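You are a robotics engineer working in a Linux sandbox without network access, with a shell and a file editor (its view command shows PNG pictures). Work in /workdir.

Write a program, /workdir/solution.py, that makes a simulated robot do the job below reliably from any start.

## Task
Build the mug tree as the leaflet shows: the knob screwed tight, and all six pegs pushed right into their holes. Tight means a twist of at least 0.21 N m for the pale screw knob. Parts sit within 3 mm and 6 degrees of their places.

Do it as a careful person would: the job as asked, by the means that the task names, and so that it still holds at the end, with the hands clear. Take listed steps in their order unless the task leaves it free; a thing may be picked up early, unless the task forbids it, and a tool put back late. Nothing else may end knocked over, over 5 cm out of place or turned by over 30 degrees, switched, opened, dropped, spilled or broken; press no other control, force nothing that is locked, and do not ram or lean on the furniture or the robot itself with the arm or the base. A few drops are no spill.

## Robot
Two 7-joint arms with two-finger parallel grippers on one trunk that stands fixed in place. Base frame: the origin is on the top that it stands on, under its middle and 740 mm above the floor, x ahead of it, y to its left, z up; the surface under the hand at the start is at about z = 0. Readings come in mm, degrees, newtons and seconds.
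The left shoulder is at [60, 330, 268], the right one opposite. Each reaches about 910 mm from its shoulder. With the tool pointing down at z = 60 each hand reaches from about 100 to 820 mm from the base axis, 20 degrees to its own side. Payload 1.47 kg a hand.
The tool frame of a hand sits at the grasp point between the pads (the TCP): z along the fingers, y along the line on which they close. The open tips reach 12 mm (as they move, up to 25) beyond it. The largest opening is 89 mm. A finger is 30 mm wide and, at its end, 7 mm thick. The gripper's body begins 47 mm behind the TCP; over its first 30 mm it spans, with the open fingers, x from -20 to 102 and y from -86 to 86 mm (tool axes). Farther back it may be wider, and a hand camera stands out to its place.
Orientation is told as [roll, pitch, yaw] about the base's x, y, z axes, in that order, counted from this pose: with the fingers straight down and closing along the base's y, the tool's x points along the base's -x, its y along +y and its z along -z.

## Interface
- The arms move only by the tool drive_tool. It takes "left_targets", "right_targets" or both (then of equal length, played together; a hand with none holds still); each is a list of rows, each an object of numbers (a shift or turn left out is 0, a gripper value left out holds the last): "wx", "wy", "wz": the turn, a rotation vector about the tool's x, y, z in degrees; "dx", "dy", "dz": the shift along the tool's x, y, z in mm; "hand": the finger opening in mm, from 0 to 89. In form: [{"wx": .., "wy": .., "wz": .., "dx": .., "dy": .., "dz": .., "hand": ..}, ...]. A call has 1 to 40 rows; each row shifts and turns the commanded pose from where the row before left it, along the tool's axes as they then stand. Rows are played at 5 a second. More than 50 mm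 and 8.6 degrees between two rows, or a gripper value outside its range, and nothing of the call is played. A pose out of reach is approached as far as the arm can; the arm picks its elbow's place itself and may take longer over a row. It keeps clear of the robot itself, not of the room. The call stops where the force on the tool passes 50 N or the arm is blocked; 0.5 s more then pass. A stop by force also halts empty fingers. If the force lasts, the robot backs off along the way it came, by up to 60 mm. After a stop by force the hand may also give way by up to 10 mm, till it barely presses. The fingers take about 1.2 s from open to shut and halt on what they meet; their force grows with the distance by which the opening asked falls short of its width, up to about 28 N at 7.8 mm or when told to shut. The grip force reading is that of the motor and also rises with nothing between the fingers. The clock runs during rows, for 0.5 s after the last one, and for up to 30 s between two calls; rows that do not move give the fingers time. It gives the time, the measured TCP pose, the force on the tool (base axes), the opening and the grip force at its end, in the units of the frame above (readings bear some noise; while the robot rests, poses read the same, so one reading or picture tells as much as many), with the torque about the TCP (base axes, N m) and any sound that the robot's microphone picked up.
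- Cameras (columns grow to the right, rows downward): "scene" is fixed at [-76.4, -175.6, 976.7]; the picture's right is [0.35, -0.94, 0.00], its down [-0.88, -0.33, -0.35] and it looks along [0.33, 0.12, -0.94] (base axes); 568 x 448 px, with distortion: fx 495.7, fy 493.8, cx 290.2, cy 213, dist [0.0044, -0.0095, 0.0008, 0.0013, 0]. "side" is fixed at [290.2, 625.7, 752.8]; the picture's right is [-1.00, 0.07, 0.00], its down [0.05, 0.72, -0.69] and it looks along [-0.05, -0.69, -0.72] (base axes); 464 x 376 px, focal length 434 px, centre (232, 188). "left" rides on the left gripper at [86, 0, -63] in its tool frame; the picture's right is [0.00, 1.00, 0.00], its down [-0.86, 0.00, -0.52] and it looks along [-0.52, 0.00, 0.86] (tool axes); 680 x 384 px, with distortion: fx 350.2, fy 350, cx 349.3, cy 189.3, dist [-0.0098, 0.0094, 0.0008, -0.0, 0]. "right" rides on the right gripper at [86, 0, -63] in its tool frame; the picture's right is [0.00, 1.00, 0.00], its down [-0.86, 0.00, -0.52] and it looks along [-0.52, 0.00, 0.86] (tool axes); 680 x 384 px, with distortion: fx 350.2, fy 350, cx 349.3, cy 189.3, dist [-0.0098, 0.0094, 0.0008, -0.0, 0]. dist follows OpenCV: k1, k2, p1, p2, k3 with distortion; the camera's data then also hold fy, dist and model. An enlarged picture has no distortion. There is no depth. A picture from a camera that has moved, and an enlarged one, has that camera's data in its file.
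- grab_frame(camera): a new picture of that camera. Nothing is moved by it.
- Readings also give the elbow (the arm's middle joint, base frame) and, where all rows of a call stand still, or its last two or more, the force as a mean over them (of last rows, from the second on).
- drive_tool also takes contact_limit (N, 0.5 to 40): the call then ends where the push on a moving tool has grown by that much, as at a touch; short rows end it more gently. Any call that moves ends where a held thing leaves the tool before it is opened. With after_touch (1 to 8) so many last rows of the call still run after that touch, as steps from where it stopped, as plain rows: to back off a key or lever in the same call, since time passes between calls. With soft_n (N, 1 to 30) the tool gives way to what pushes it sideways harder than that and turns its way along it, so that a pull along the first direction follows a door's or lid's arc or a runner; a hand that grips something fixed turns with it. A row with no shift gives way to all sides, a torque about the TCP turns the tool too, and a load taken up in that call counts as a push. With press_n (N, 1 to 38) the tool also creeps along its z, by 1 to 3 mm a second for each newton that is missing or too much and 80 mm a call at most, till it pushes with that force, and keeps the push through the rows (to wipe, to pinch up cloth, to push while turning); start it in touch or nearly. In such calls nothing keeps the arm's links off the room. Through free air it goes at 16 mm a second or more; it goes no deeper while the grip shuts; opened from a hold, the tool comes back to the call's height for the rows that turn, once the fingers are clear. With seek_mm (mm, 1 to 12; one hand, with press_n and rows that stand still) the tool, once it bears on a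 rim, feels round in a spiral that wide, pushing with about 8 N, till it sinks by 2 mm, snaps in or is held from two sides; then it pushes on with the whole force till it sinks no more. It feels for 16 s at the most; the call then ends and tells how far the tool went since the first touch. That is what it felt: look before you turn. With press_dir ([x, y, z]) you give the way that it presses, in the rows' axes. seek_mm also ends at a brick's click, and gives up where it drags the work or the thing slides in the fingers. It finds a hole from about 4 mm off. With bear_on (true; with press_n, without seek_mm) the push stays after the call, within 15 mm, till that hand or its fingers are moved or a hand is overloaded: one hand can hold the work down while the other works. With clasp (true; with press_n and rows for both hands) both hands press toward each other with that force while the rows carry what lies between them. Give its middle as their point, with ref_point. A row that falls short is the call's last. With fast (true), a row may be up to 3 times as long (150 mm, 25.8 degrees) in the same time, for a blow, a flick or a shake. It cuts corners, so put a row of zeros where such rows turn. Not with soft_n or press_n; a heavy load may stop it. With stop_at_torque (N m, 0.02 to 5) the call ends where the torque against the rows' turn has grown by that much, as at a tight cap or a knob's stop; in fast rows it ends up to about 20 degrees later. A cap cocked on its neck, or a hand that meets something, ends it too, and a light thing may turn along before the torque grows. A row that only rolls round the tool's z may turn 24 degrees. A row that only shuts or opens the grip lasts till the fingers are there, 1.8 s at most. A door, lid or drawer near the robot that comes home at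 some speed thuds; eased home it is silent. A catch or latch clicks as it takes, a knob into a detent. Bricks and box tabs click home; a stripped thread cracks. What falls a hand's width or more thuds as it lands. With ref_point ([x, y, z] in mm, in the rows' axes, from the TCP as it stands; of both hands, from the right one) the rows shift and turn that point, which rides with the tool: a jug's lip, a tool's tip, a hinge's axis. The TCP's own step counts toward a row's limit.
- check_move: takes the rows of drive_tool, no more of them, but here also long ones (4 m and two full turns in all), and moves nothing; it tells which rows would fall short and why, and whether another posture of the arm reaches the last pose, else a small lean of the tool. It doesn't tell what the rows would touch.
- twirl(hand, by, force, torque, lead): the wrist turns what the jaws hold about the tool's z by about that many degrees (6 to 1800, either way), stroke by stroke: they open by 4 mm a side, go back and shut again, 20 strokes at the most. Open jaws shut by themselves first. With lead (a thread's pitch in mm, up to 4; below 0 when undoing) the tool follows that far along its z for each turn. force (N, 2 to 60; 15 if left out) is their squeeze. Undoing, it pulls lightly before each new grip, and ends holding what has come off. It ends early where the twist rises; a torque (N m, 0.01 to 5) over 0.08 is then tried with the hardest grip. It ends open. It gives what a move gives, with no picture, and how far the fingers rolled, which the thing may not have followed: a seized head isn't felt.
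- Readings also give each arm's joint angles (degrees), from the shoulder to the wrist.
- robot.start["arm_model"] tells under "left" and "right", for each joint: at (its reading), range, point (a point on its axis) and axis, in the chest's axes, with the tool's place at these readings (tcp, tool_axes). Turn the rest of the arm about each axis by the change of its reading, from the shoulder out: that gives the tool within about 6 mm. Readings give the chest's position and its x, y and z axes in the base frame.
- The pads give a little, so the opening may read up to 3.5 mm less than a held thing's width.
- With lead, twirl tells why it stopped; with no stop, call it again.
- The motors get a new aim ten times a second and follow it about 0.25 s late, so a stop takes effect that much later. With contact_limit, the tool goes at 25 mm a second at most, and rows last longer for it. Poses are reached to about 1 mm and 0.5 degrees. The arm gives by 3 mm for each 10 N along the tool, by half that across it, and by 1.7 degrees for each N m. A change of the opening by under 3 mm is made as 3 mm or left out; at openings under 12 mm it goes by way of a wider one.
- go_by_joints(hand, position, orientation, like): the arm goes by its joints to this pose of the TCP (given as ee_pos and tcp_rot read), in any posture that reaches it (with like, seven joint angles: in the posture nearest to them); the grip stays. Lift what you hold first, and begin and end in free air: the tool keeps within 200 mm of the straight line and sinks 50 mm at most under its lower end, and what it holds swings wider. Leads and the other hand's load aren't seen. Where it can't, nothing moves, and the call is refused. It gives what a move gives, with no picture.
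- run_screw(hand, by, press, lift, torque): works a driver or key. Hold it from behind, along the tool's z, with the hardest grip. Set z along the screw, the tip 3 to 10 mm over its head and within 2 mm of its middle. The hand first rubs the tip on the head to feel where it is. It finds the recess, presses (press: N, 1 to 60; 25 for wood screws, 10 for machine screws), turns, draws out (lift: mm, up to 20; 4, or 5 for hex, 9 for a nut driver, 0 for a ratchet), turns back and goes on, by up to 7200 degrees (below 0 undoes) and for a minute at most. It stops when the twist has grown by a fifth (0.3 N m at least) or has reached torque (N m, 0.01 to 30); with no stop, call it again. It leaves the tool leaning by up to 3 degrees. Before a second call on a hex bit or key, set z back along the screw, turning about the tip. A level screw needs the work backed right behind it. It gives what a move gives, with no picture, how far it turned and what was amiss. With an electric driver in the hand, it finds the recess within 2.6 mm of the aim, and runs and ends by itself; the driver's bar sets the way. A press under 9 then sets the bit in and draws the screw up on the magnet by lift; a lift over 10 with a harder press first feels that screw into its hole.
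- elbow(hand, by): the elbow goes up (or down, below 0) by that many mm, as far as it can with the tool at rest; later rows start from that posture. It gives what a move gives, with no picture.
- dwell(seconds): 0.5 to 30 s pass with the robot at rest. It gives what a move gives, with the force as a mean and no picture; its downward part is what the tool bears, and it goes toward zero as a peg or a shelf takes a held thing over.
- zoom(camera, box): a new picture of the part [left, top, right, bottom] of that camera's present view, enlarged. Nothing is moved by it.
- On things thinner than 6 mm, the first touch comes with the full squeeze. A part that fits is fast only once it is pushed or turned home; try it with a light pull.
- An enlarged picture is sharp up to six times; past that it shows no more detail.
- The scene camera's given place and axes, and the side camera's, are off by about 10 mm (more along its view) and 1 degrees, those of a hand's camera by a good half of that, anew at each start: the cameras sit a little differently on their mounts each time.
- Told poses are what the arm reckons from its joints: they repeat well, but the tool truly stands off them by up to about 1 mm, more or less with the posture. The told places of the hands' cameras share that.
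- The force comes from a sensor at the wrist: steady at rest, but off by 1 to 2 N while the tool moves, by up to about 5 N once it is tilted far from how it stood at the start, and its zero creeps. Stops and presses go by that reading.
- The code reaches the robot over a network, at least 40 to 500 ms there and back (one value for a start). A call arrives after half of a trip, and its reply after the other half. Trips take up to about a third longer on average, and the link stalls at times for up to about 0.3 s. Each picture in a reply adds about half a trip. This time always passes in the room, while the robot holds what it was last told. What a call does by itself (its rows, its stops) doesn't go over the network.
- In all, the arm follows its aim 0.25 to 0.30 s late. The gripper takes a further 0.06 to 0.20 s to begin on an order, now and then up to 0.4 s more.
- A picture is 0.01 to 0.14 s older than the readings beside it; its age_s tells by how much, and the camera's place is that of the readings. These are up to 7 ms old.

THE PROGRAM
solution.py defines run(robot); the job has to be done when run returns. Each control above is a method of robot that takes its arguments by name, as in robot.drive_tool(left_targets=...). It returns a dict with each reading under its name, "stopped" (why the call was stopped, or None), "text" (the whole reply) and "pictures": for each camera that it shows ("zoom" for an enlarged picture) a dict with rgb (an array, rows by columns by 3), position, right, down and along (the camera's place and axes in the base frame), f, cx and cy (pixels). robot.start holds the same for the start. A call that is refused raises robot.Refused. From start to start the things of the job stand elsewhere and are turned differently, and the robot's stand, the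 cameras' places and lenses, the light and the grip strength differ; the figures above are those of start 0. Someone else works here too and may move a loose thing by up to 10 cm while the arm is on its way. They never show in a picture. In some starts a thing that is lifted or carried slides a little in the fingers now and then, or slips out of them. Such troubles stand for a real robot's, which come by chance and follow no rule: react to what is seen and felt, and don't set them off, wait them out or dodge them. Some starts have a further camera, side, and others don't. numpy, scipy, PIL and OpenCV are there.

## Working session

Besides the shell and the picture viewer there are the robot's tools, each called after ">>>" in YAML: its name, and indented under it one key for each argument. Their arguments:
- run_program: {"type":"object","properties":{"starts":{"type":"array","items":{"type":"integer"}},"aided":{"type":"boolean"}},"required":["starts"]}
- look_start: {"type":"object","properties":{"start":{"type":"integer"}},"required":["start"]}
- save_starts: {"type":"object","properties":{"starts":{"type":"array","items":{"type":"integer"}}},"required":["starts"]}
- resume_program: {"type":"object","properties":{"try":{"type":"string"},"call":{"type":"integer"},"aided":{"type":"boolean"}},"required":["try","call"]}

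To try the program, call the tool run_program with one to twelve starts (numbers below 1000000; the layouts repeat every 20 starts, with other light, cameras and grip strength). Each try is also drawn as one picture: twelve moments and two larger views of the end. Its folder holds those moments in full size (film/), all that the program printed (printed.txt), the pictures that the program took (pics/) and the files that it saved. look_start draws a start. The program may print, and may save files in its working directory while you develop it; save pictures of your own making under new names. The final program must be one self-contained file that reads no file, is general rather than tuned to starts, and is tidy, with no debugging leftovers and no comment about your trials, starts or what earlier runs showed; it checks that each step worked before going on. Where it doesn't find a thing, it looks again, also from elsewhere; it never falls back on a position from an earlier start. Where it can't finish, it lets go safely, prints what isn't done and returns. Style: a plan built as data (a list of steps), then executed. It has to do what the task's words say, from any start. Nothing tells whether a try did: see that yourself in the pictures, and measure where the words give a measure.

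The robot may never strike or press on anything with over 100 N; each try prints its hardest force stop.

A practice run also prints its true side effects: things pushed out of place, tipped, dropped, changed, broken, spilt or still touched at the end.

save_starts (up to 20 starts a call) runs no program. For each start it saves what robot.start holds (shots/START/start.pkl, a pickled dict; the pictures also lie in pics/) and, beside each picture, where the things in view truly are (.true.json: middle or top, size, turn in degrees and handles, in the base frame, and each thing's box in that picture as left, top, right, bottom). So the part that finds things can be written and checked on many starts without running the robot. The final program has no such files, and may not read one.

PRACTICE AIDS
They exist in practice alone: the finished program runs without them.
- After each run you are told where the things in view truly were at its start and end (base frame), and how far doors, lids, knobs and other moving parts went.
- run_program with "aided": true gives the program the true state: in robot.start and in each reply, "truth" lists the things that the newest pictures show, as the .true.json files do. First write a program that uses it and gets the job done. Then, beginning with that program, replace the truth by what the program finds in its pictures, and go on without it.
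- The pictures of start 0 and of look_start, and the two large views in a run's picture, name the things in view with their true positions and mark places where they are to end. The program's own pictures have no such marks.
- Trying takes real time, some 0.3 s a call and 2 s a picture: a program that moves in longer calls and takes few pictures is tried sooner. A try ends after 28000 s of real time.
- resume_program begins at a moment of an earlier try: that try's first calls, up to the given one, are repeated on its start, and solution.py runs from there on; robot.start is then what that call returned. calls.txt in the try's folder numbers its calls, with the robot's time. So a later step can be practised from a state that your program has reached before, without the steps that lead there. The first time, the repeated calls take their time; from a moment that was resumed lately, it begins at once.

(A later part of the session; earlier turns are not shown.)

View /workdir/dev/m.png

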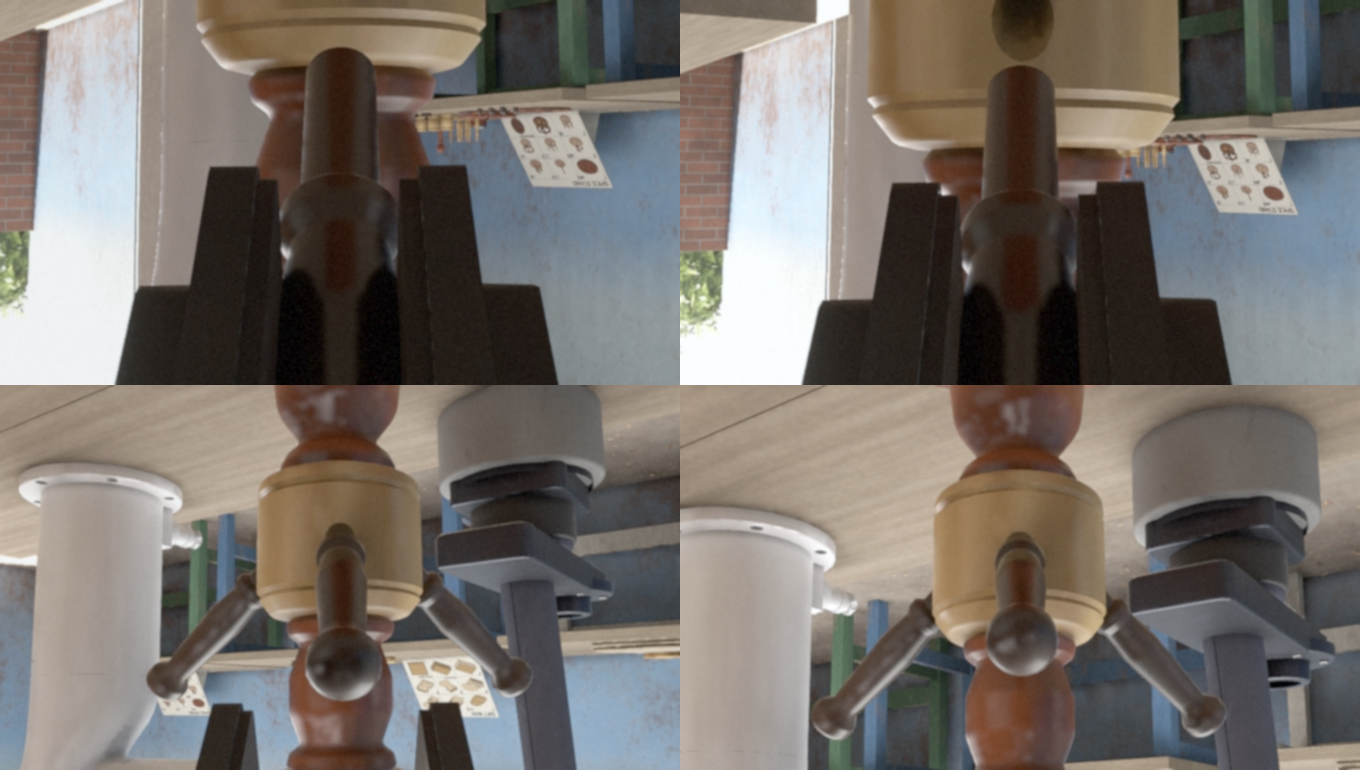

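```bash
cd /workdir && wc -l src/*.py && cat src/00_head.py src/10_arm.py
```

```text
  121 src/00_head.py
  290 src/10_arm.py
  438 src/20_vision.py
  209 src/25_find.py
  146 src/30_room.py
  180 src/40_bench.py
  225 src/50_hands.py
  384 src/60_tree.py
   42 src/70_plan.py
 2035 total
"""Builds the mug tree: hub, spacer, hub, collar and knob on the rod, then six pegs.

Lengths are in mm, angles in degrees, poses are 4 x 4 matrices in the base frame.
"""
import contextlib
import copy
import itertools
from dataclasses import dataclass, field
from functools import cached_property

import cv2
import numpy as np
from scipy.spatial.transform import Rotation


class Trouble(Exception):
    """A step did not go as planned."""


class Lost(Trouble):
    """Something is not where it was thought to be."""


class NoWay(Trouble):
    """An arm cannot get to where it is needed."""


# ---------------------------------------------------------------- geometry

UP = np.array([0.0, 0.0, 1.0])
FINGERS_DOWN = np.diag([-1.0, 1.0, -1.0])


def norm(v):
    return np.linalg.norm(v, axis=-1)


def unit(v):
    v = np.asarray(v, float)
    return v / (norm(v)[..., None] + 1e-12)


def wrap(angle, period=360.0):
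    return (angle + period / 2) % period - period / 2


def bearing(v):
    return np.degrees(np.arctan2(v[..., 1], v[..., 0]))


def heading(angle, rise=0.0):
    """The unit vector with this bearing and this rise over the horizontal."""
    a, r = np.radians(angle), np.radians(rise)
    return np.stack([np.cos(a) * np.cos(r), np.sin(a) * np.cos(r), np.sin(r) + 0 * a], -1)


def angle_between(a, b):
    return np.degrees(np.arccos(np.clip(np.sum(unit(a) * unit(b), -1), -1, 1)))


def rotation(vector):
    """Matrices of rotation vectors."""
    vector = np.asarray(vector, float)
    matrices = Rotation.from_rotvec(vector.reshape(-1, 3), degrees=True).as_matrix()
    return matrices.reshape(vector.shape[:-1] + (3, 3))


def rotation_vector(R):
    return Rotation.from_matrix(R.reshape(-1, 3, 3)).as_rotvec(degrees=True).reshape(R.shape[:-2] + (3,))


def swing(a, b):
    """The least rotation that takes direction a to direction b."""
    return rotation(unit(np.cross(a, b) + 1e-9 * across(a)) * angle_between(a, b))


def across(v):
    """A unit vector at right angles to v, level where that is defined."""
    side = np.cross(UP, unit(v))
    return unit(side) if norm(side) > 1e-3 else np.array([0.0, 1.0, 0.0])


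def attitude(yaw, lean=0.0):
    """Fingers down, leaning with the camera's side low (lean > 0), then turned by yaw."""
    return rotation(UP * yaw) @ rotation([0.0, -lean, 0.0]) @ FINGERS_DOWN


def pose(position, R=np.eye(3)):
    T = np.eye(4)
    T[:3, :3], T[:3, 3] = R, position
    return T


def pose_with(point, at, R):
    """The pose of orientation R that has the tool's `point` at `at`."""
    return pose(np.asarray(at, float) - R @ np.asarray(point, float), R)


def apply(T, points):
    return np.asarray(points, float) @ T[:3, :3].T + T[:3, 3]


def shifted(T, shift):
    return pose(T[:3, 3] + shift, T[:3, :3])


def backed(T, distance):
    return shifted(T, -distance * T[:3, 2])


def turned(R, centre):
    """The motion that rotates by R about a point."""
    return pose(centre - R @ centre, R)


def upright(position, yaw=0.0):
    return pose(position, rotation(UP * yaw))


def inverse(T):
    return np.linalg.inv(T)


# ---------------------------------------------------------------- arms

ROW_SHIFT, ROW_TURN, ROWS_A_CALL = 45.0, 8.0, 40
WIDE_OPEN, EMPTY = 89.0, 4.0
TOOL_GIVE = np.array([0.14, 0.14, 0.26])  # mm per N, along the tool's axes
JOINT_STIFFNESS = np.array([2000, 1150, 610, 700, 620, 700, 600]) * 1e3  # N mm per radian
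CAMERA_PLACE = np.array([86.0, 0.0, -63.0])
CAMERA_AXES = rotation([0.0, -31.218, 0.0]) @ rotation(UP * 90)


def fingertip_reach(opening):
    """How far the fingertips stand beyond the TCP; they swing on links of 55 mm."""
    return np.sqrt(55.0 ** 2 - (opening / 2 - 8.93) ** 2) - 31.5


def hand_balls(opening):
    """Balls (x, y, z, radius in the tool frame) that cover a hand."""
    half, tip = opening / 2, fingertip_reach(opening)
    balls = [(86, 0, -63, 24), (52, 0, -78, 14), (0, 0, -68, 21), (0, 0, -140, 44), (0, 0, -185, 48), (0, 0, -245, 58)]
    for s in (-1, 1):
        balls += [(x, s * (half + 3.5), tip - 4, 4.5) for x in (-11, 0, 11)]
        balls += [(x, s * (half + 6), tip - 21, 8) for x in (-7, 7)]
        balls += [(0, s * (half + 12), tip - 40, 15), (0, s * (half + 25), tip - 60, 17),
                  (0, s * 32, -68, 21), (0, s * 18, -103, 37)]
    return np.array(balls, float)


def line(start, goal, count):
    """Poses along the straight way from start to goal, without the start."""
    s = np.arange(1, count + 1)[:, None] / count
    path = np.tile(np.eye(4), (count, 1, 1))
    path[:, :3, 3] = start[:3, 3] + s * (goal[:3, 3] - start[:3, 3])
    path[:, :3, :3] = rotation(s * rotation_vector(goal[:3, :3] @ start[:3, :3].T)) @ start[:3, :3]
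    return path


def lengths(start, path):
    """The shift and the turn of each step of a path."""
    before = np.concatenate([start[None], path[:-1]])
    turn = rotation_vector(path[:, :3, :3] @ before[:, :3, :3].transpose(0, 2, 1))
    return norm(path[:, :3, 3] - before[:, :3, 3]), norm(turn)


def resample(start, path, step=ROW_SHIFT, turn=ROW_TURN):
    """The same way in steps of at most this size, with a gentle start and end."""
    shifts, turns = lengths(start, path)
    run = np.r_[0, np.cumsum(np.maximum(shifts / step, turns / turn) + 1e-9)]
    ease = min(0.3, run[-1] / 2) if run[-1] * np.max(step) > 30 else 0.0
    marks = np.linspace(ease, run[-1] - ease, int(np.ceil(run[-1] - 2 * ease)) + 1)
    marks = np.r_[marks, run[-1]] if ease else marks[1:]
    poses = np.concatenate([start[None], path])
    index = np.clip(np.searchsorted(run, marks) - 1, 0, len(path) - 1)
    s = ((marks - run[index]) / (run[index + 1] - run[index]))[:, None]
    a, b = poses[index], poses[index + 1]
    out = a.copy()
    out[:, :3, 3] += s * (b[:, :3, 3] - a[:, :3, 3])
    out[:, :3, :3] = rotation(s * rotation_vector(b[:, :3, :3] @ a[:, :3, :3].transpose(0, 2, 1))) @ a[:, :3, :3]
    return out


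def rows_for(start, path, opening=None):
    """A path as rows of drive_tool."""
    rows = []
    for before, after in zip([start, *path], path):
        step = inverse(before) @ after
        values = np.r_[step[:3, 3], rotation_vector(step[:3, :3])]
        rows.append({key: round(float(v), 4) for key, v in zip(("dx", "dy", "dz", "wx", "wy", "wz"), values)})
        if opening is not None:
            rows[-1]["hand"] = float(opening)
    return rows


class Linkage:
    """The joints of one arm. Works on many postures at once."""

    def __init__(self, start, side):
        model = start["arm_model"][side]
        chest = pose(start["chest position"], np.array(start["chest axes"]).T)
        self.zero = np.array(model["at"])
        self.low, self.high = np.array(model["range"]).T
        self.points = apply(chest, model["point"])
        self.axes = unit(np.array(model["axis"]) @ chest[:3, :3].T)
        self.tool = chest @ pose(model["tcp"], np.array(model["tool_axes"]).T)
        self.shoulder = self.points[1]
        self.skew = np.cross(np.eye(3), self.axes[:, None])

    def forward(self, joints):
        """The tool's poses, and a point on each joint's axis and its direction."""
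        angle = np.radians(joints - self.zero)[..., None, None]
        turns = np.eye(3) + np.sin(angle) * self.skew + (1 - np.cos(angle)) * (self.skew @ self.skew)
        R, t = np.tile(np.eye(3), (len(joints), 1, 1)), np.zeros((len(joints), 3))
        points, axes = np.empty((2, len(joints), 7, 3))
        for i in range(7):
            points[:, i], axes[:, i] = R @ self.points[i] + t, R @ self.axes[i]
            R = R @ turns[:, i]
            t = points[:, i] - R @ self.points[i]
        T = np.tile(np.eye(4), (len(joints), 1, 1))
        T[:, :3, :3], T[:, :3, 3] = R @ self.tool[:3, :3], R @ self.tool[:3, 3] + t
        return T, points, axes

    def follow(self, joints, paths):
        """The postures along paths, by least joint motion as the robot does it, and how far each falls short."""
        joints = np.broadcast_to(joints, (len(paths), 7)).astype(float)
        postures, short = [], []
        for goal in paths.transpose(1, 0, 2, 3):
            for _ in range(3):
                T, points, axes = self.forward(joints)
                turn = np.radians(rotation_vector(goal[:, :3, :3] @ T[:, :3, :3].transpose(0, 2, 1)))
                error = np.c_[(goal[:, :3, 3] - T[:, :3, 3]) / 300, turn]
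                J = np.concatenate([np.cross(axes, T[:, None, :3, 3] - points) / 300, axes], -1)
                step = J @ np.linalg.solve(J.transpose(0, 2, 1) @ J + 1e-4 * np.eye(6), error[..., None])
                joints = np.clip(joints + np.clip(np.degrees(step[..., 0]), -25, 25), self.low, self.high)
            postures.append(joints)
            short.append(300 * norm(error))
        return np.stack(postures, 1), np.stack(short, 1)

    def balls(self, joints):
        """Balls that cover the wrist, the forearm and (the last four) the upper arm."""
        _, points, axes = self.forward(joints)
        wrist, elbow = points[:, 5], points[:, 3]
        back = axes[:, 4] * np.sign(np.sum(axes[:, 4] * (elbow - wrist), -1))[:, None]
        centres = [wrist + back * d for d in (0, 70, 140, 210, 280)]
        centres += [self.shoulder + (elbow - self.shoulder) * s for s in (1.0, 0.66, 0.33, 0.0)]
        radii = np.broadcast_to([64, 60, 56, 54, 58, 72, 62, 66, 72], (len(joints), 9))
        return np.concatenate([np.stack(centres, 1), radii[..., None]], -1)


class Arm:
    """One arm: its readings, the pose it was last told to take, and its moves.

    `load` is the thing in its fingers, in the tool frame. `duty` tells what keeps it where it is, if anything.
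    """

    def __init__(self, rig, side):
        self.rig, self.side = rig, side
        self.linkage = Linkage(rig.robot.start, side)
        self.aim = self.pose
        self.load = self.duty = None

    def reading(self, name):
        return np.array(self.rig.readings[f"{self.side}_{name}"], float)

    @property
    def pose(self):
        R = Rotation.from_euler("xyz", self.reading("tcp_rot"), degrees=True).as_matrix()
        return pose(self.reading("ee_pos"), R @ FINGERS_DOWN)

    @property
    def joints(self):
        return self.reading("joint angles")

    @property
    def opening(self):
        return float(self.reading("opening"))

    @property
    def force(self):
        return self.reading("contact_force")

    @property
    def twist(self):
        return -float(self.reading("ft_torque") @ self.pose[:3, 2])

    @property
    def carried(self):
        """The load in the base frame."""
        return self.load.moved(self.pose)

    def balls(self):
        """Balls that cover the arm, the hand and its load as they stand."""
        hand = np.concatenate([hand_balls(self.opening)] + ([self.load.balls()] if self.load else []))
        return np.r_[np.c_[apply(self.pose, hand[:, :3]), hand[:, 3]], self.linkage.balls(self.joints[None])[0]]

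    def drive(self, rows, **options):
        """Plays rows, and makes sure that the load is still there. Returns the robot's reply."""
        opening = self.opening
        reply = self.rig.call("drive_tool", **{f"{self.side}_targets": rows}, **options)
        if self.load and self.opening < max(opening - 3, EMPTY):
            self.rig.call("dwell", seconds=1.0)
            if self.opening < EMPTY:
                name, self.load, self.aim = self.load.shape.name, None, self.pose
                raise Lost(f"the {name} slipped out of the fingers")
        return reply

    def follow(self, path, opening=None, pushing=False, **options):
        """Drives along poses. Returns why the robot stopped short, or None.

        A tool that is `pushing` is meant to stand off its aim.
        """
        for first in range(0, len(path), ROWS_A_CALL):
            part = path[first:first + ROWS_A_CALL]
            reply = self.drive(rows_for(self.aim, part, opening), **options)
            on_course = pushing or self.is_at(part[-1])
            self.aim = part[-1] if on_course and not reply["stopped"] else self.pose
            if reply["stopped"]:
                return reply["stopped"]
        return None

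    def is_at(self, T, within=4.0):
        shift, turn = lengths(self.pose, T[None])
        return shift[0] < within and turn[0] < within / 2

    def move(self, goal, step=ROW_SHIFT, **options):
        return self.follow(resample(self.aim, goal[None], step), **options)

    def steer(self, goal, step=ROW_SHIFT, **options):
        """Moves by as much as the measured pose is off the goal, which makes up for friction in the joints."""
        return self.move(goal @ inverse(self.pose) @ self.aim, step, **options)

    def roll(self, angle, opening, step=23.5, lead=0.0, **options):
        """Sets the fingers, then turns about the tool's z, going along it by `lead` for each full turn."""
        parts = np.linspace(0, angle, int(np.ceil(abs(angle) / step)) + 1)
        return self.follow(np.array([self.aim @ upright(UP * lead * a / 360, a) for a in parts]), opening, **options)

    def roll_room(self, way):
        """How far the wrist can still roll that way (+1 or -1)."""
        _, _, axes = self.linkage.forward(self.joints[None])
        return self.linkage.high[6] - 14 - way * np.sign(axes[0, 6] @ self.pose[:3, 2]) * self.joints[6]

    def rest(self, rows=3):
        """Stands still, which gives the force as a mean."""
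        self.follow(np.array([self.aim] * rows), pushing=True)
        return self.force

    def set_fingers(self, opening):
        self.follow(self.aim[None], opening, pushing=True)
        return self.opening

    def release(self, opening):
        self.load = self.duty = None
        self.set_fingers(opening)

    def bear_down(self, force):
        """Presses straight down, and goes on doing so while the other hand works."""
        self.drive([{"dz": 0.0}] * 2, press_n=force, press_dir=(-self.pose[2, :3]).tolist(), bear_on=True)
        self.aim = self.pose

    @property
    def crooked(self):
        """Whether the elbow has wandered far to one side, as it does over many moves."""
        return abs(self.joints[2]) > 50

    def straighten(self):
        """Brings a crooked arm back to a plain posture at the same pose. Needs free air round it."""
        if self.crooked and not self.load:
            plain = np.array([0, -35, 0, 120, 0, 90, self.joints[6]])
            start = self.linkage.forward(plain[None])[0][0]
            like = self.linkage.follow(plain, line(start, self.aim, 12)[None])[0][0, -1]
            with contextlib.suppress(Trouble):
                self.rig.call("go_by_joints", hand=self.side, position=self.reading("ee_pos").tolist(),
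                              orientation=self.reading("tcp_rot").tolist(), like=like.tolist())
            self.aim = self.pose

    def strained(self, T, force):
        """The aim that makes the tool push with this force (base axes) while it stands at T."""
        _, points, axes = self.linkage.forward(self.joints[None])
        levers = np.cross(axes[0], T[:3, 3] - points[0])
        give = levers @ force / JOINT_STIFFNESS
        shift = T[:3, :3] @ (TOOL_GIVE * (force @ T[:3, :3])) + give @ levers
        return pose(T[:3, 3] + shift, rotation(np.degrees(give @ axes[0])) @ T[:3, :3])

    def can_follow(self, path):
        """Asks the robot itself, which knows its own body best."""
        rows = rows_for(self.aim, resample(self.aim, path, 100, 20)[:ROWS_A_CALL])
        try:
            return "would fall short" not in self.rig.robot.check_move(**{f"{self.side}_targets": rows})["text"]
        except self.rig.robot.Refused:
            return True


class Rig:
    """The robot with its newest readings."""

    def __init__(self, robot):
        self.robot = robot
        self.readings = dict(robot.start)
        self.arms = [Arm(self, side) for side in ("left", "right")]

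    def call(self, control, **arguments):
        try:
            reply = getattr(self.robot, control)(**arguments)
        except self.robot.Refused as refusal:
            raise Trouble(f"{control} was refused: {refusal}") from refusal
        self.readings.update(reply)
        return reply

    def other(self, arm):
        return self.arms[arm is self.arms[0]]
```

```bash
cd /workdir && cat src/60_tree.py
```

```text
# ---------------------------------------------------------------- building

SEATS = {"lower hub": 98.0, "spacer": 148.0, "upper hub": 200.0, "collar": 250.0, "knob": 270.0}
THREAD_START, PITCH = 279.5, 1.25
TIGHT, AMPLY_TIGHT = 0.235, 0.31  # N m
PEG_DEPTH = 23.3
HOLD_FORCE, FOOT_FORCE, PEG_FORCE = 12.0, 20.0, 26.0
TURN_STROKE = 60.0
NUDGES = 1.5 * np.array([(0, 0), (1, 0), (-1, 0), (0, 1), (0, -1)])


def peg_frame(hub_frame, angle, depth, roll=0.0):
    """A peg whose end is this deep in a hub's hole; with no roll, its x points down and out."""
    mouth, axis = hole(0.0)
    return hub_frame @ upright(0, angle) @ pose(mouth - depth * axis, rotation([0, 90 - HOLE_RISE, 0])) @ upright(0, roll)


def facing_camera(load):
    """The same load in a frame that has its x on the camera's side."""
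    return Thing(load.shape, load.frame @ upright(0, bearing(CAMERA_PLACE @ load.frame[:3, :3])))


class Builder(Hands):
    """The steps of the leaflet. Each may be called again after trouble, and then goes on from where things are."""

    def __init__(self, robot):
        super().__init__(robot)
        self.half_in = None
        self.filled = {}
        self.swapped = False

    def hand_for(self, place):
        """The arm nearer to a place, or the other one if the two have had to change roles."""
        return sorted(self.rig.arms, key=lambda arm: norm(arm.linkage.shoulder - place))[self.swapped]

    def bearing_to(self, arm):
        return bearing(arm.linkage.shoulder - self.bench.foot.place)

    # ---- parts on the rod

    def threadings(self, load, seat, yaws, costs=None):
        """Ways to look at the rod from two sides, to slide a load down it and to withdraw."""
        manoeuvres = []
        for yaw in yaws:
            above, seated = (upright(self.bench.foot.place + UP * z, yaw) @ inverse(load.frame)
                             for z in (ROD.height + 25, seat))
            manoeuvres.append([above @ pose([0, 40, 0]), above @ pose([0, -40, 0]), above, seated, withdrawn(seated)])
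        return Choices(manoeuvres, self.bench.tree, costs)

    def thread(self, arm, seat, choices):
        """Brings the arm's load over the rod and lowers it to its seat. Returns the part as it should then sit."""
        bench, camera = self.bench, self.cameras[arm]
        _, aside, above, *_ = choices.manoeuvres[self.go(arm, choices)]
        yaw = arm.load.moved(above).yaw
        views = [camera.look()]
        arm.move(aside)
        views.append(camera.look())
        self.measure_load(arm, views)
        if arm.load.shape is HUB:
            arm.load = measure_holes(views[1].in_tool_frame(), arm.load, 24)
        bench.measure_tree(views, [bench.rod, *bench.stack[-1:]], 9)
        tip, sideways = bench.foot.place + UP * ROD.height, arm.aim[:3, 1]
        for height in (22, 11):
            arm.steer(upright(tip + UP * height, yaw) @ inverse(arm.load.frame))
        for nudge in NUDGES @ [np.cross(sideways, UP), sideways]:
            arm.steer(upright(tip + UP * 4 + nudge, yaw) @ inverse(arm.load.frame))
            if self.sink(arm, max(seat, ROD.height - 6), 3) < 3:
                break
            arm.move(shifted(arm.aim, UP * 8))
        else:
            arm.move(shifted(arm.aim, UP * 20))
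            raise Trouble(f"the {arm.load.shape.name} misses the rod")
        part = Thing(arm.load.shape, upright(bench.foot.place + UP * seat, arm.carried.yaw))
        for tilt in (0, 0, 2, -4, 6, -8):
            if arm.load is None or arm.carried.place[2] < seat + 6:
                return part
            if tilt:
                arm.move(turned(rotation(sideways * tilt), arm.carried.place + UP * 8) @ arm.aim)
            with contextlib.suppress(Lost):  # what slips out now lands on its seat
                self.sink(arm, seat, 10)
        arm.move(shifted(arm.aim, UP * (ROD.height + 25 - arm.carried.place[2])), 10)
        raise Trouble(f"the {part.shape.name} binds on the rod")

    @staticmethod
    def sink(arm, height, step):
        """Lowers the load a little past this height, or till it meets something. Returns how far short it is."""
        arm.move(shifted(arm.aim, UP * (height - 4 - arm.carried.place[2])), step, contact_limit=8)
        return arm.carried.place[2] - height

    def stack(self, shape, seat):
        """Slides a part down the rod; a second hub with its holes between those of the first."""
        bench = self.bench
        second_hub = shape is HUB and bench.hubs
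        yaws = bench.hubs[0].yaw + np.array([60, 180, 300]) if second_hub else np.arange(0, 360, 20)
        arm = self.fetch(shape, self.free_arms, lambda _, load: self.threadings(load, seat, yaws))
        part = self.thread(arm, seat, self.threadings(arm.load, seat, yaws))
        doubt = 20 if arm.load else 60
        arm.release(GRIPS[shape].opening)
        arm.move(withdrawn(arm.aim), 25)
        view = self.cameras[arm].look(part.middle, 130)
        found = fit([view], [part], (2, 2, 2, 0, 0, 0), None, bench.tree, 3, holes=False)
        if found.agreement < 0.4 or presence(view, part) < 0.25:
            raise Lost(f"the {shape.name} is not on its seat")
        bench.stack.append(part)
        if shape is HUB:
            part.frame = upright(part.place, bench.measure_hub(view, part, 2, doubt).yaw)
        if second_hub:
            self.stagger_hubs(arm)

    def stagger_hubs(self, arm):
        """Turns the upper hub till its holes lie midway between those of the lower one."""
        bench, grip = self.bench, GRIPS[HUB]
        for _ in range(3):
            for hub in bench.hubs:
                seen = bench.measure_hub(self.cameras[arm].look(hub.middle, 85), hub, 3, 12)
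                hub.frame = upright(hub.place, seen.yaw)
            lower, upper = bench.hubs
            error = wrap(upper.yaw - lower.yaw - 60, 120)
            if abs(error) < 1.2:
                return
            grasp = grip.at(upper, bearing(arm.aim[:3, 2]))
            arm.steer(backed(grasp, 15))
            arm.steer(grasp, contact_limit=5)
            arm.set_fingers(0)
            turn = turned(rotation(-UP * error), upper.place)
            lifted = shifted(arm.aim, UP * 2.5)
            swing_round = [turned(rotation(-UP * part), upper.place) @ lifted for part in np.linspace(0, error, 9)]
            arm.follow(np.array([lifted, *swing_round, turn @ lifted, turn @ shifted(arm.aim, UP * 0.5)]))
            upper.frame = turn @ upper.frame
            arm.release(grip.opening)
            arm.move(withdrawn(arm.aim), 25)

    # ---- the knob

    def start_knob(self):
        """Sets the knob on the rod's end and gives it the first turn."""
        def choices(arm, load):
            yaws = np.arange(0, 360, 20)
            cameras = yaws + bearing(CAMERA_PLACE @ load.frame[:3, :3])
            return self.threadings(load, THREAD_START, yaws, 0.08 * ((self.bearing_to(arm) - cameras) % 360))

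        arm = self.fetch(KNOB, self.free_arms, choices)
        self.thread(arm, THREAD_START, choices(arm, arm.load))
        place, start = arm.carried.place, arm.aim
        angles = np.arange(0, arm.roll_room(1), ROW_TURN)
        arm.follow(np.array([shifted(turned(rotation(-UP * a), place) @ start, -UP * (2 + PITCH * a / 360))
                             for a in angles]), pushing=True)
        arm.move(shifted(arm.aim, UP * 5), 2, pushing=True)
        pull = -arm.rest()[2]
        arm.move(shifted(arm.aim, -UP * 3), 2, pushing=True)
        pull += arm.rest()[2]
        if pull < 2:
            arm.move(shifted(arm.aim, UP * 25), 10)
            raise Trouble("the knob has not caught its thread")
        height = THREAD_START - PITCH * angles[-1] / 360
        self.bench.stack.append(Thing(KNOB, upright(self.bench.foot.place + UP * height)))
        arm.release(GRIPS[KNOB].opening)
        arm.duty = "screwing"

    def arm_on(self, duty):
        return next((arm for arm in self.rig.arms if arm.duty == duty), None)

    def over_knob(self, arm):
        """Sees where the knob is, and returns the grasp of it that keeps the hand's turn."""
        knob = self.bench.stack[-1]
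        self.bench.measure_tree([self.cameras[arm].look(knob.middle, 120)], self.bench.stack[-3:], 8)
        return GRIPS[KNOB].at(knob, bearing(-arm.aim[:3, 0]))

    def reach_for_knob(self, arm, duty):
        """Brings the open fingers round the knob, with the camera on the side away from the other arm."""
        knob, yaws = self.bench.stack[-1], np.arange(0, 360, 15)
        grasps = [GRIPS[KNOB].at(knob, yaw) for yaw in yaws]
        manoeuvres = [[backed(grasp, 65), grasp, grasp @ upright(0, -TURN_STROKE), grasp] for grasp in grasps]
        costs = 0.25 * np.maximum(np.abs(wrap(yaws - self.bearing_to(self.rig.other(arm)))) - 50, 0)
        self.go(arm, Choices(manoeuvres, [self.bench.rod, *self.bench.stack[-2:]], costs), GRIPS[KNOB].opening)
        grasp = self.over_knob(arm)
        arm.steer(backed(grasp, 42))
        if arm.steer(grasp, contact_limit=5) and not arm.is_at(grasp):
            arm.move(backed(arm.aim, 65))
            raise Lost("something is in the way to the knob")
        arm.duty = duty

    def press_foot(self, arm):
        """Holds the foot down with both fingertips on its disc."""
        foot = self.bench.foot
        presses = [pose_with([15 * np.sign(lean), 0, fingertip_reach(60)],
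                             foot.place + heading(side) * 58 + UP * 19, attitude(side + 180 * (lean > 0), lean))
                   for lean in (35, 43, -56, -68) for side in range(0, 360, 15)]
        manoeuvres = [[backed(shifted(press, UP * 12), 70), shifted(press, UP * 12), press] for press in presses]
        _, above, press = manoeuvres[self.go(arm, Choices(manoeuvres, [foot]), 60)]
        arm.steer(above, contact_limit=5)
        touched = arm.steer(shifted(press, -UP * 6), 4, contact_limit=4)
        arm.duty = "pressing"
        if not touched or not arm.is_at(press, 7):
            self.stand_off(arm)
            raise Lost("the foot is not under the fingers")
        arm.bear_down(FOOT_FORCE)

    def stand_off(self, arm):
        """Ends the arm's duty at the tree and takes it off."""
        if arm.duty == "pressing":
            arm.move(shifted(arm.aim, UP * 18), 10)
        elif arm.duty in ("screwing", "holding"):
            arm.set_fingers(GRIPS[KNOB].opening)
        else:
            return
        arm.duty = None
        arm.move(backed(arm.aim, 70))

    def tighten_knob(self):
        """Runs the knob down stroke by stroke while the other hand holds the foot, and twists it tight."""
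        knob, arm = self.bench.stack[-1], self.arm_on("screwing")
        if arm is None:
            arm = self.hand_for(knob.place)
            self.reach_for_knob(arm, "screwing")
        arm.steer(self.over_knob(arm))
        self.press_foot(self.rig.other(arm))
        for _ in range(16):
            arm.roll(-arm.roll_room(-1), 44)
            room = arm.roll_room(1)
            met_seat = arm.roll(room, 0, lead=PITCH, stop_at_torque=0.12)
            knob.frame = shifted(knob.frame, -UP * PITCH * (room - arm.roll_room(1)) / 360)
            if met_seat and knob.place[2] < SEATS["knob"] + 2 and self.twist(arm) >= TIGHT:
                knob.frame = upright(self.bench.foot.place + UP * SEATS["knob"])
                self.stand_off(arm)
                self.stand_off(self.rig.other(arm))
                self.swapped = False
                return
        raise Trouble("the knob does not get tight")

    @staticmethod
    def twist(arm):
        """Takes a new grip and turns by little steps till the twist is ample or the pads slip. Returns the twist."""
        arm.roll(-min(90, arm.roll_room(-1)), 44)
        arm.rest()
        zero, most = arm.twist, 0.0
        for _ in range(9):
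            arm.roll(5, 0, 2.5)
            arm.rest()
            most = max(most, arm.twist - zero)
            if most > AMPLY_TIGHT:
                break
        return most

    # ---- pegs

    def insertions(self, load, hub_frames, angles, costs):
        """Ways to bring a peg into any of these holes."""
        load = facing_camera(load)
        rolls = np.array([0, -20, 20, -45, 45, -90, 90] if load.axis[2] < -0.8 else np.arange(-180, 180, 20))
        manoeuvres = [[peg_frame(frame, angle, depth, roll) @ inverse(load.frame) for depth in (-42, 12, -70)]
                      for frame, angle in zip(hub_frames, angles) for roll in rolls]
        return Choices(manoeuvres, self.bench.stack[:-1], np.add.outer(costs, np.abs(rolls) / 8).ravel())

    def present_hole(self, arm, hub, load):
        """Has the other hand turn the tree till a free hole of this hub is in the arm's reach, and hold it."""
        bench, holder = self.bench, self.rig.other(arm)
        fresh = holder.duty != "holding"
        if fresh:
            self.reach_for_knob(holder, "holding")
        options = [(angle, turn) for angle in HOLE_BEARINGS if angle not in self.filled.get(hub, ())
                   for turn in (0, *range(20, 300, 20)) if abs(wrap(hub.yaw + angle - turn - self.bearing_to(arm))) < 80]
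        angles, turns = np.array(options).T
        choices = self.insertions(load, [hub.frame @ upright(0, -turn) for turn in turns], angles, 2 * (turns > 0) + turns / 30)
        routes = Planner(arm, bench, GRIPS[PEG].width, load).routes(choices, away=bench.pegs)
        if not routes:
            raise NoWay("no hole can be reached")
        angle, turn = options[routes[0].choice * len(options) // len(choices.manoeuvres)]
        if turn or fresh:
            self.turn_tree(holder, turn)
        return angle

    def turn_tree(self, arm, angle):
        """Turns the tree on the table by its knob, the way that tightens it, and then holds it down."""
        bench, other = self.bench, self.rig.other(arm)
        if Obstacles([(*bench.foot.place[:2], 112, 110, 450)]).gap(other.balls()).min() < 5:
            self.park(other)
        arm.set_fingers(GRIPS[KNOB].opening)
        arm.steer(self.over_knob(arm))
        strokes = int(np.ceil(angle / TURN_STROKE))
        for _ in range(strokes):
            arm.roll(-angle / strokes, 46)
            arm.roll(angle / strokes, 0, 8)
        bench.move_tree(turned(rotation(-UP * angle), bench.foot.place))
        if abs(arm.set_fingers(0) - GRIPS[KNOB].width) > 4:
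            raise Lost("the knob is not in the fingers")
        arm.bear_down(HOLD_FORCE)

    def sight_hole(self, arm, hub, angle, shift, turn, hiding=()):
        """The hub's frame as this hand's camera sees it. The tree is taken to have moved with it."""
        view = self.cameras[arm].look(apply(hub.frame, heading(angle) * 15 + UP * 25), 80)
        seen = self.bench.measure_hub(view, hub, shift, turn, hiding)
        self.bench.move_tree(upright(seen.place * [1, 1, 0], seen.yaw) @ inverse(upright(hub.place * [1, 1, 0], hub.yaw)))
        return seen.frame

    def set_peg(self, hub):
        """Takes a peg and pushes it as far into a hole as the fingers' grip allows."""
        bench, arm = self.bench, self.carrier(PEG)
        if arm is None:
            pegs = [thing for thing in bench.loose if thing.shape is PEG]
            if not pegs:
                raise Lost("no peg is to be seen")
            arm = self.hand_for(np.mean([peg.place for peg in pegs], 0))
            self.stand_off(arm)
            if arm.crooked:
                self.park(arm)
            model = Thing(PEG, np.eye(4))
            angle = self.present_hole(arm, hub, model.moved(inverse(GRIPS[PEG].at(model, 0))))
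            self.fetch(PEG, [arm], lambda _, load: self.insertions(load, [hub.frame], [angle], [0]))
        else:
            angle = self.present_hole(arm, hub, arm.load)
        arm.load = facing_camera(arm.load)
        choices = self.insertions(arm.load, [hub.frame], [angle], [0])
        start = choices.manoeuvres[self.go(arm, choices)][0] @ arm.load.frame
        roll = bearing((inverse(peg_frame(hub.frame, angle, 0)) @ start)[:3, 0])
        for depth, shift, turn in ((-20, 8, 20), (-12, 2, 3)):
            self.measure_load(arm, [self.cameras[arm].look(apply(arm.carried.frame, UP * 22), 50)])
            seen = self.sight_hole(arm, hub, angle, shift, turn, [arm.carried])
            aimed = shifted(seen, UP * 0.8)
            arm.steer(peg_frame(aimed, angle, depth, roll) @ inverse(arm.load.frame), 10)
        arm.steer(peg_frame(aimed, angle, -7, roll) @ inverse(arm.load.frame))
        depth = self.push_in(arm, peg_frame(seen, angle, 0))
        self.half_in = Thing(PEG, peg_frame(hub.frame, angle, depth)), angle
        bench.pegs.append(self.half_in[0])
        arm.release(GRIPS[PEG].opening)
        arm.move(backed(arm.aim, 75), 20)

    def push_in(self, arm, mouth):
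        """Pushes the peg in the fingers into the hole that has this frame. Returns how deep it went."""
        axis = mouth[:3, 2]
        for _ in range(2):
            depth = (mouth[:3, 3] - arm.carried.place) @ axis
            arm.move(shifted(arm.aim, -axis * (PEG_DEPTH - depth)), 3, contact_limit=14)
            depth = (mouth[:3, 3] - arm.carried.place) @ axis
            if depth > 12:
                return depth
        arm.move(shifted(arm.aim, axis * (42 + depth)), 10)
        raise Trouble("the peg does not go into its hole")

    def push_home(self, hub):
        """Presses on the head of the peg that is half in with the shut fingertips."""
        (peg, angle), bench = self.half_in, self.bench
        arm = self.free_arms[0]
        tips = pose([0, 0, PEG.height + fingertip_reach(0)], np.diag([1.0, -1.0, -1.0]))
        rolls = np.array([0, -20, 20, -45, 45, -90, 90])
        manoeuvres = [[peg_frame(hub.frame, angle, depth, roll) @ tips for depth in (-8, PEG_DEPTH, -55)] for roll in rolls]
        start = manoeuvres[self.go(arm, Choices(manoeuvres, [peg], np.abs(rolls) / 8), 0)][0]
        axis = -start[:3, 2]
        arm.steer(shifted(start, -axis * (8 + PEG_DEPTH + 3)), 3, contact_limit=4)
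        touch = arm.aim
        arm.move(arm.strained(touch, -axis * PEG_FORCE), 1.5, pushing=True)
        arm.rest()
        arm.move(touch, 3, pushing=True)
        arm.move(shifted(arm.aim, axis * 78), 25)
        peg.frame = peg_frame(hub.frame, angle, PEG_DEPTH)

    def fit_peg(self, level):
        hub = self.bench.hubs[level]
        if self.half_in is None:
            self.set_peg(hub)
        self.push_home(hub)
        self.filled.setdefault(hub, []).append(self.half_in[1])
        self.half_in = None

    # ---- trouble and the end

    def recover(self, trouble):
        """Gets ready to try a step again."""
        for arm in self.rig.arms:
            self.stand_off(arm)
        self.swapped ^= isinstance(trouble, NoWay) and len(self.bench.stack) == 5
        if isinstance(trouble, Lost):
            self.survey()

    def withdraw(self):
        """Lets go of the tree, sets down what is still held, and takes both hands away."""
        for arm in self.rig.arms:
            self.stand_off(arm)
        for arm in self.rig.arms:
            if arm.load:
                self.set_down(arm, self.bench.free_spots(arm.carried.middle))
            self.park(arm)
```

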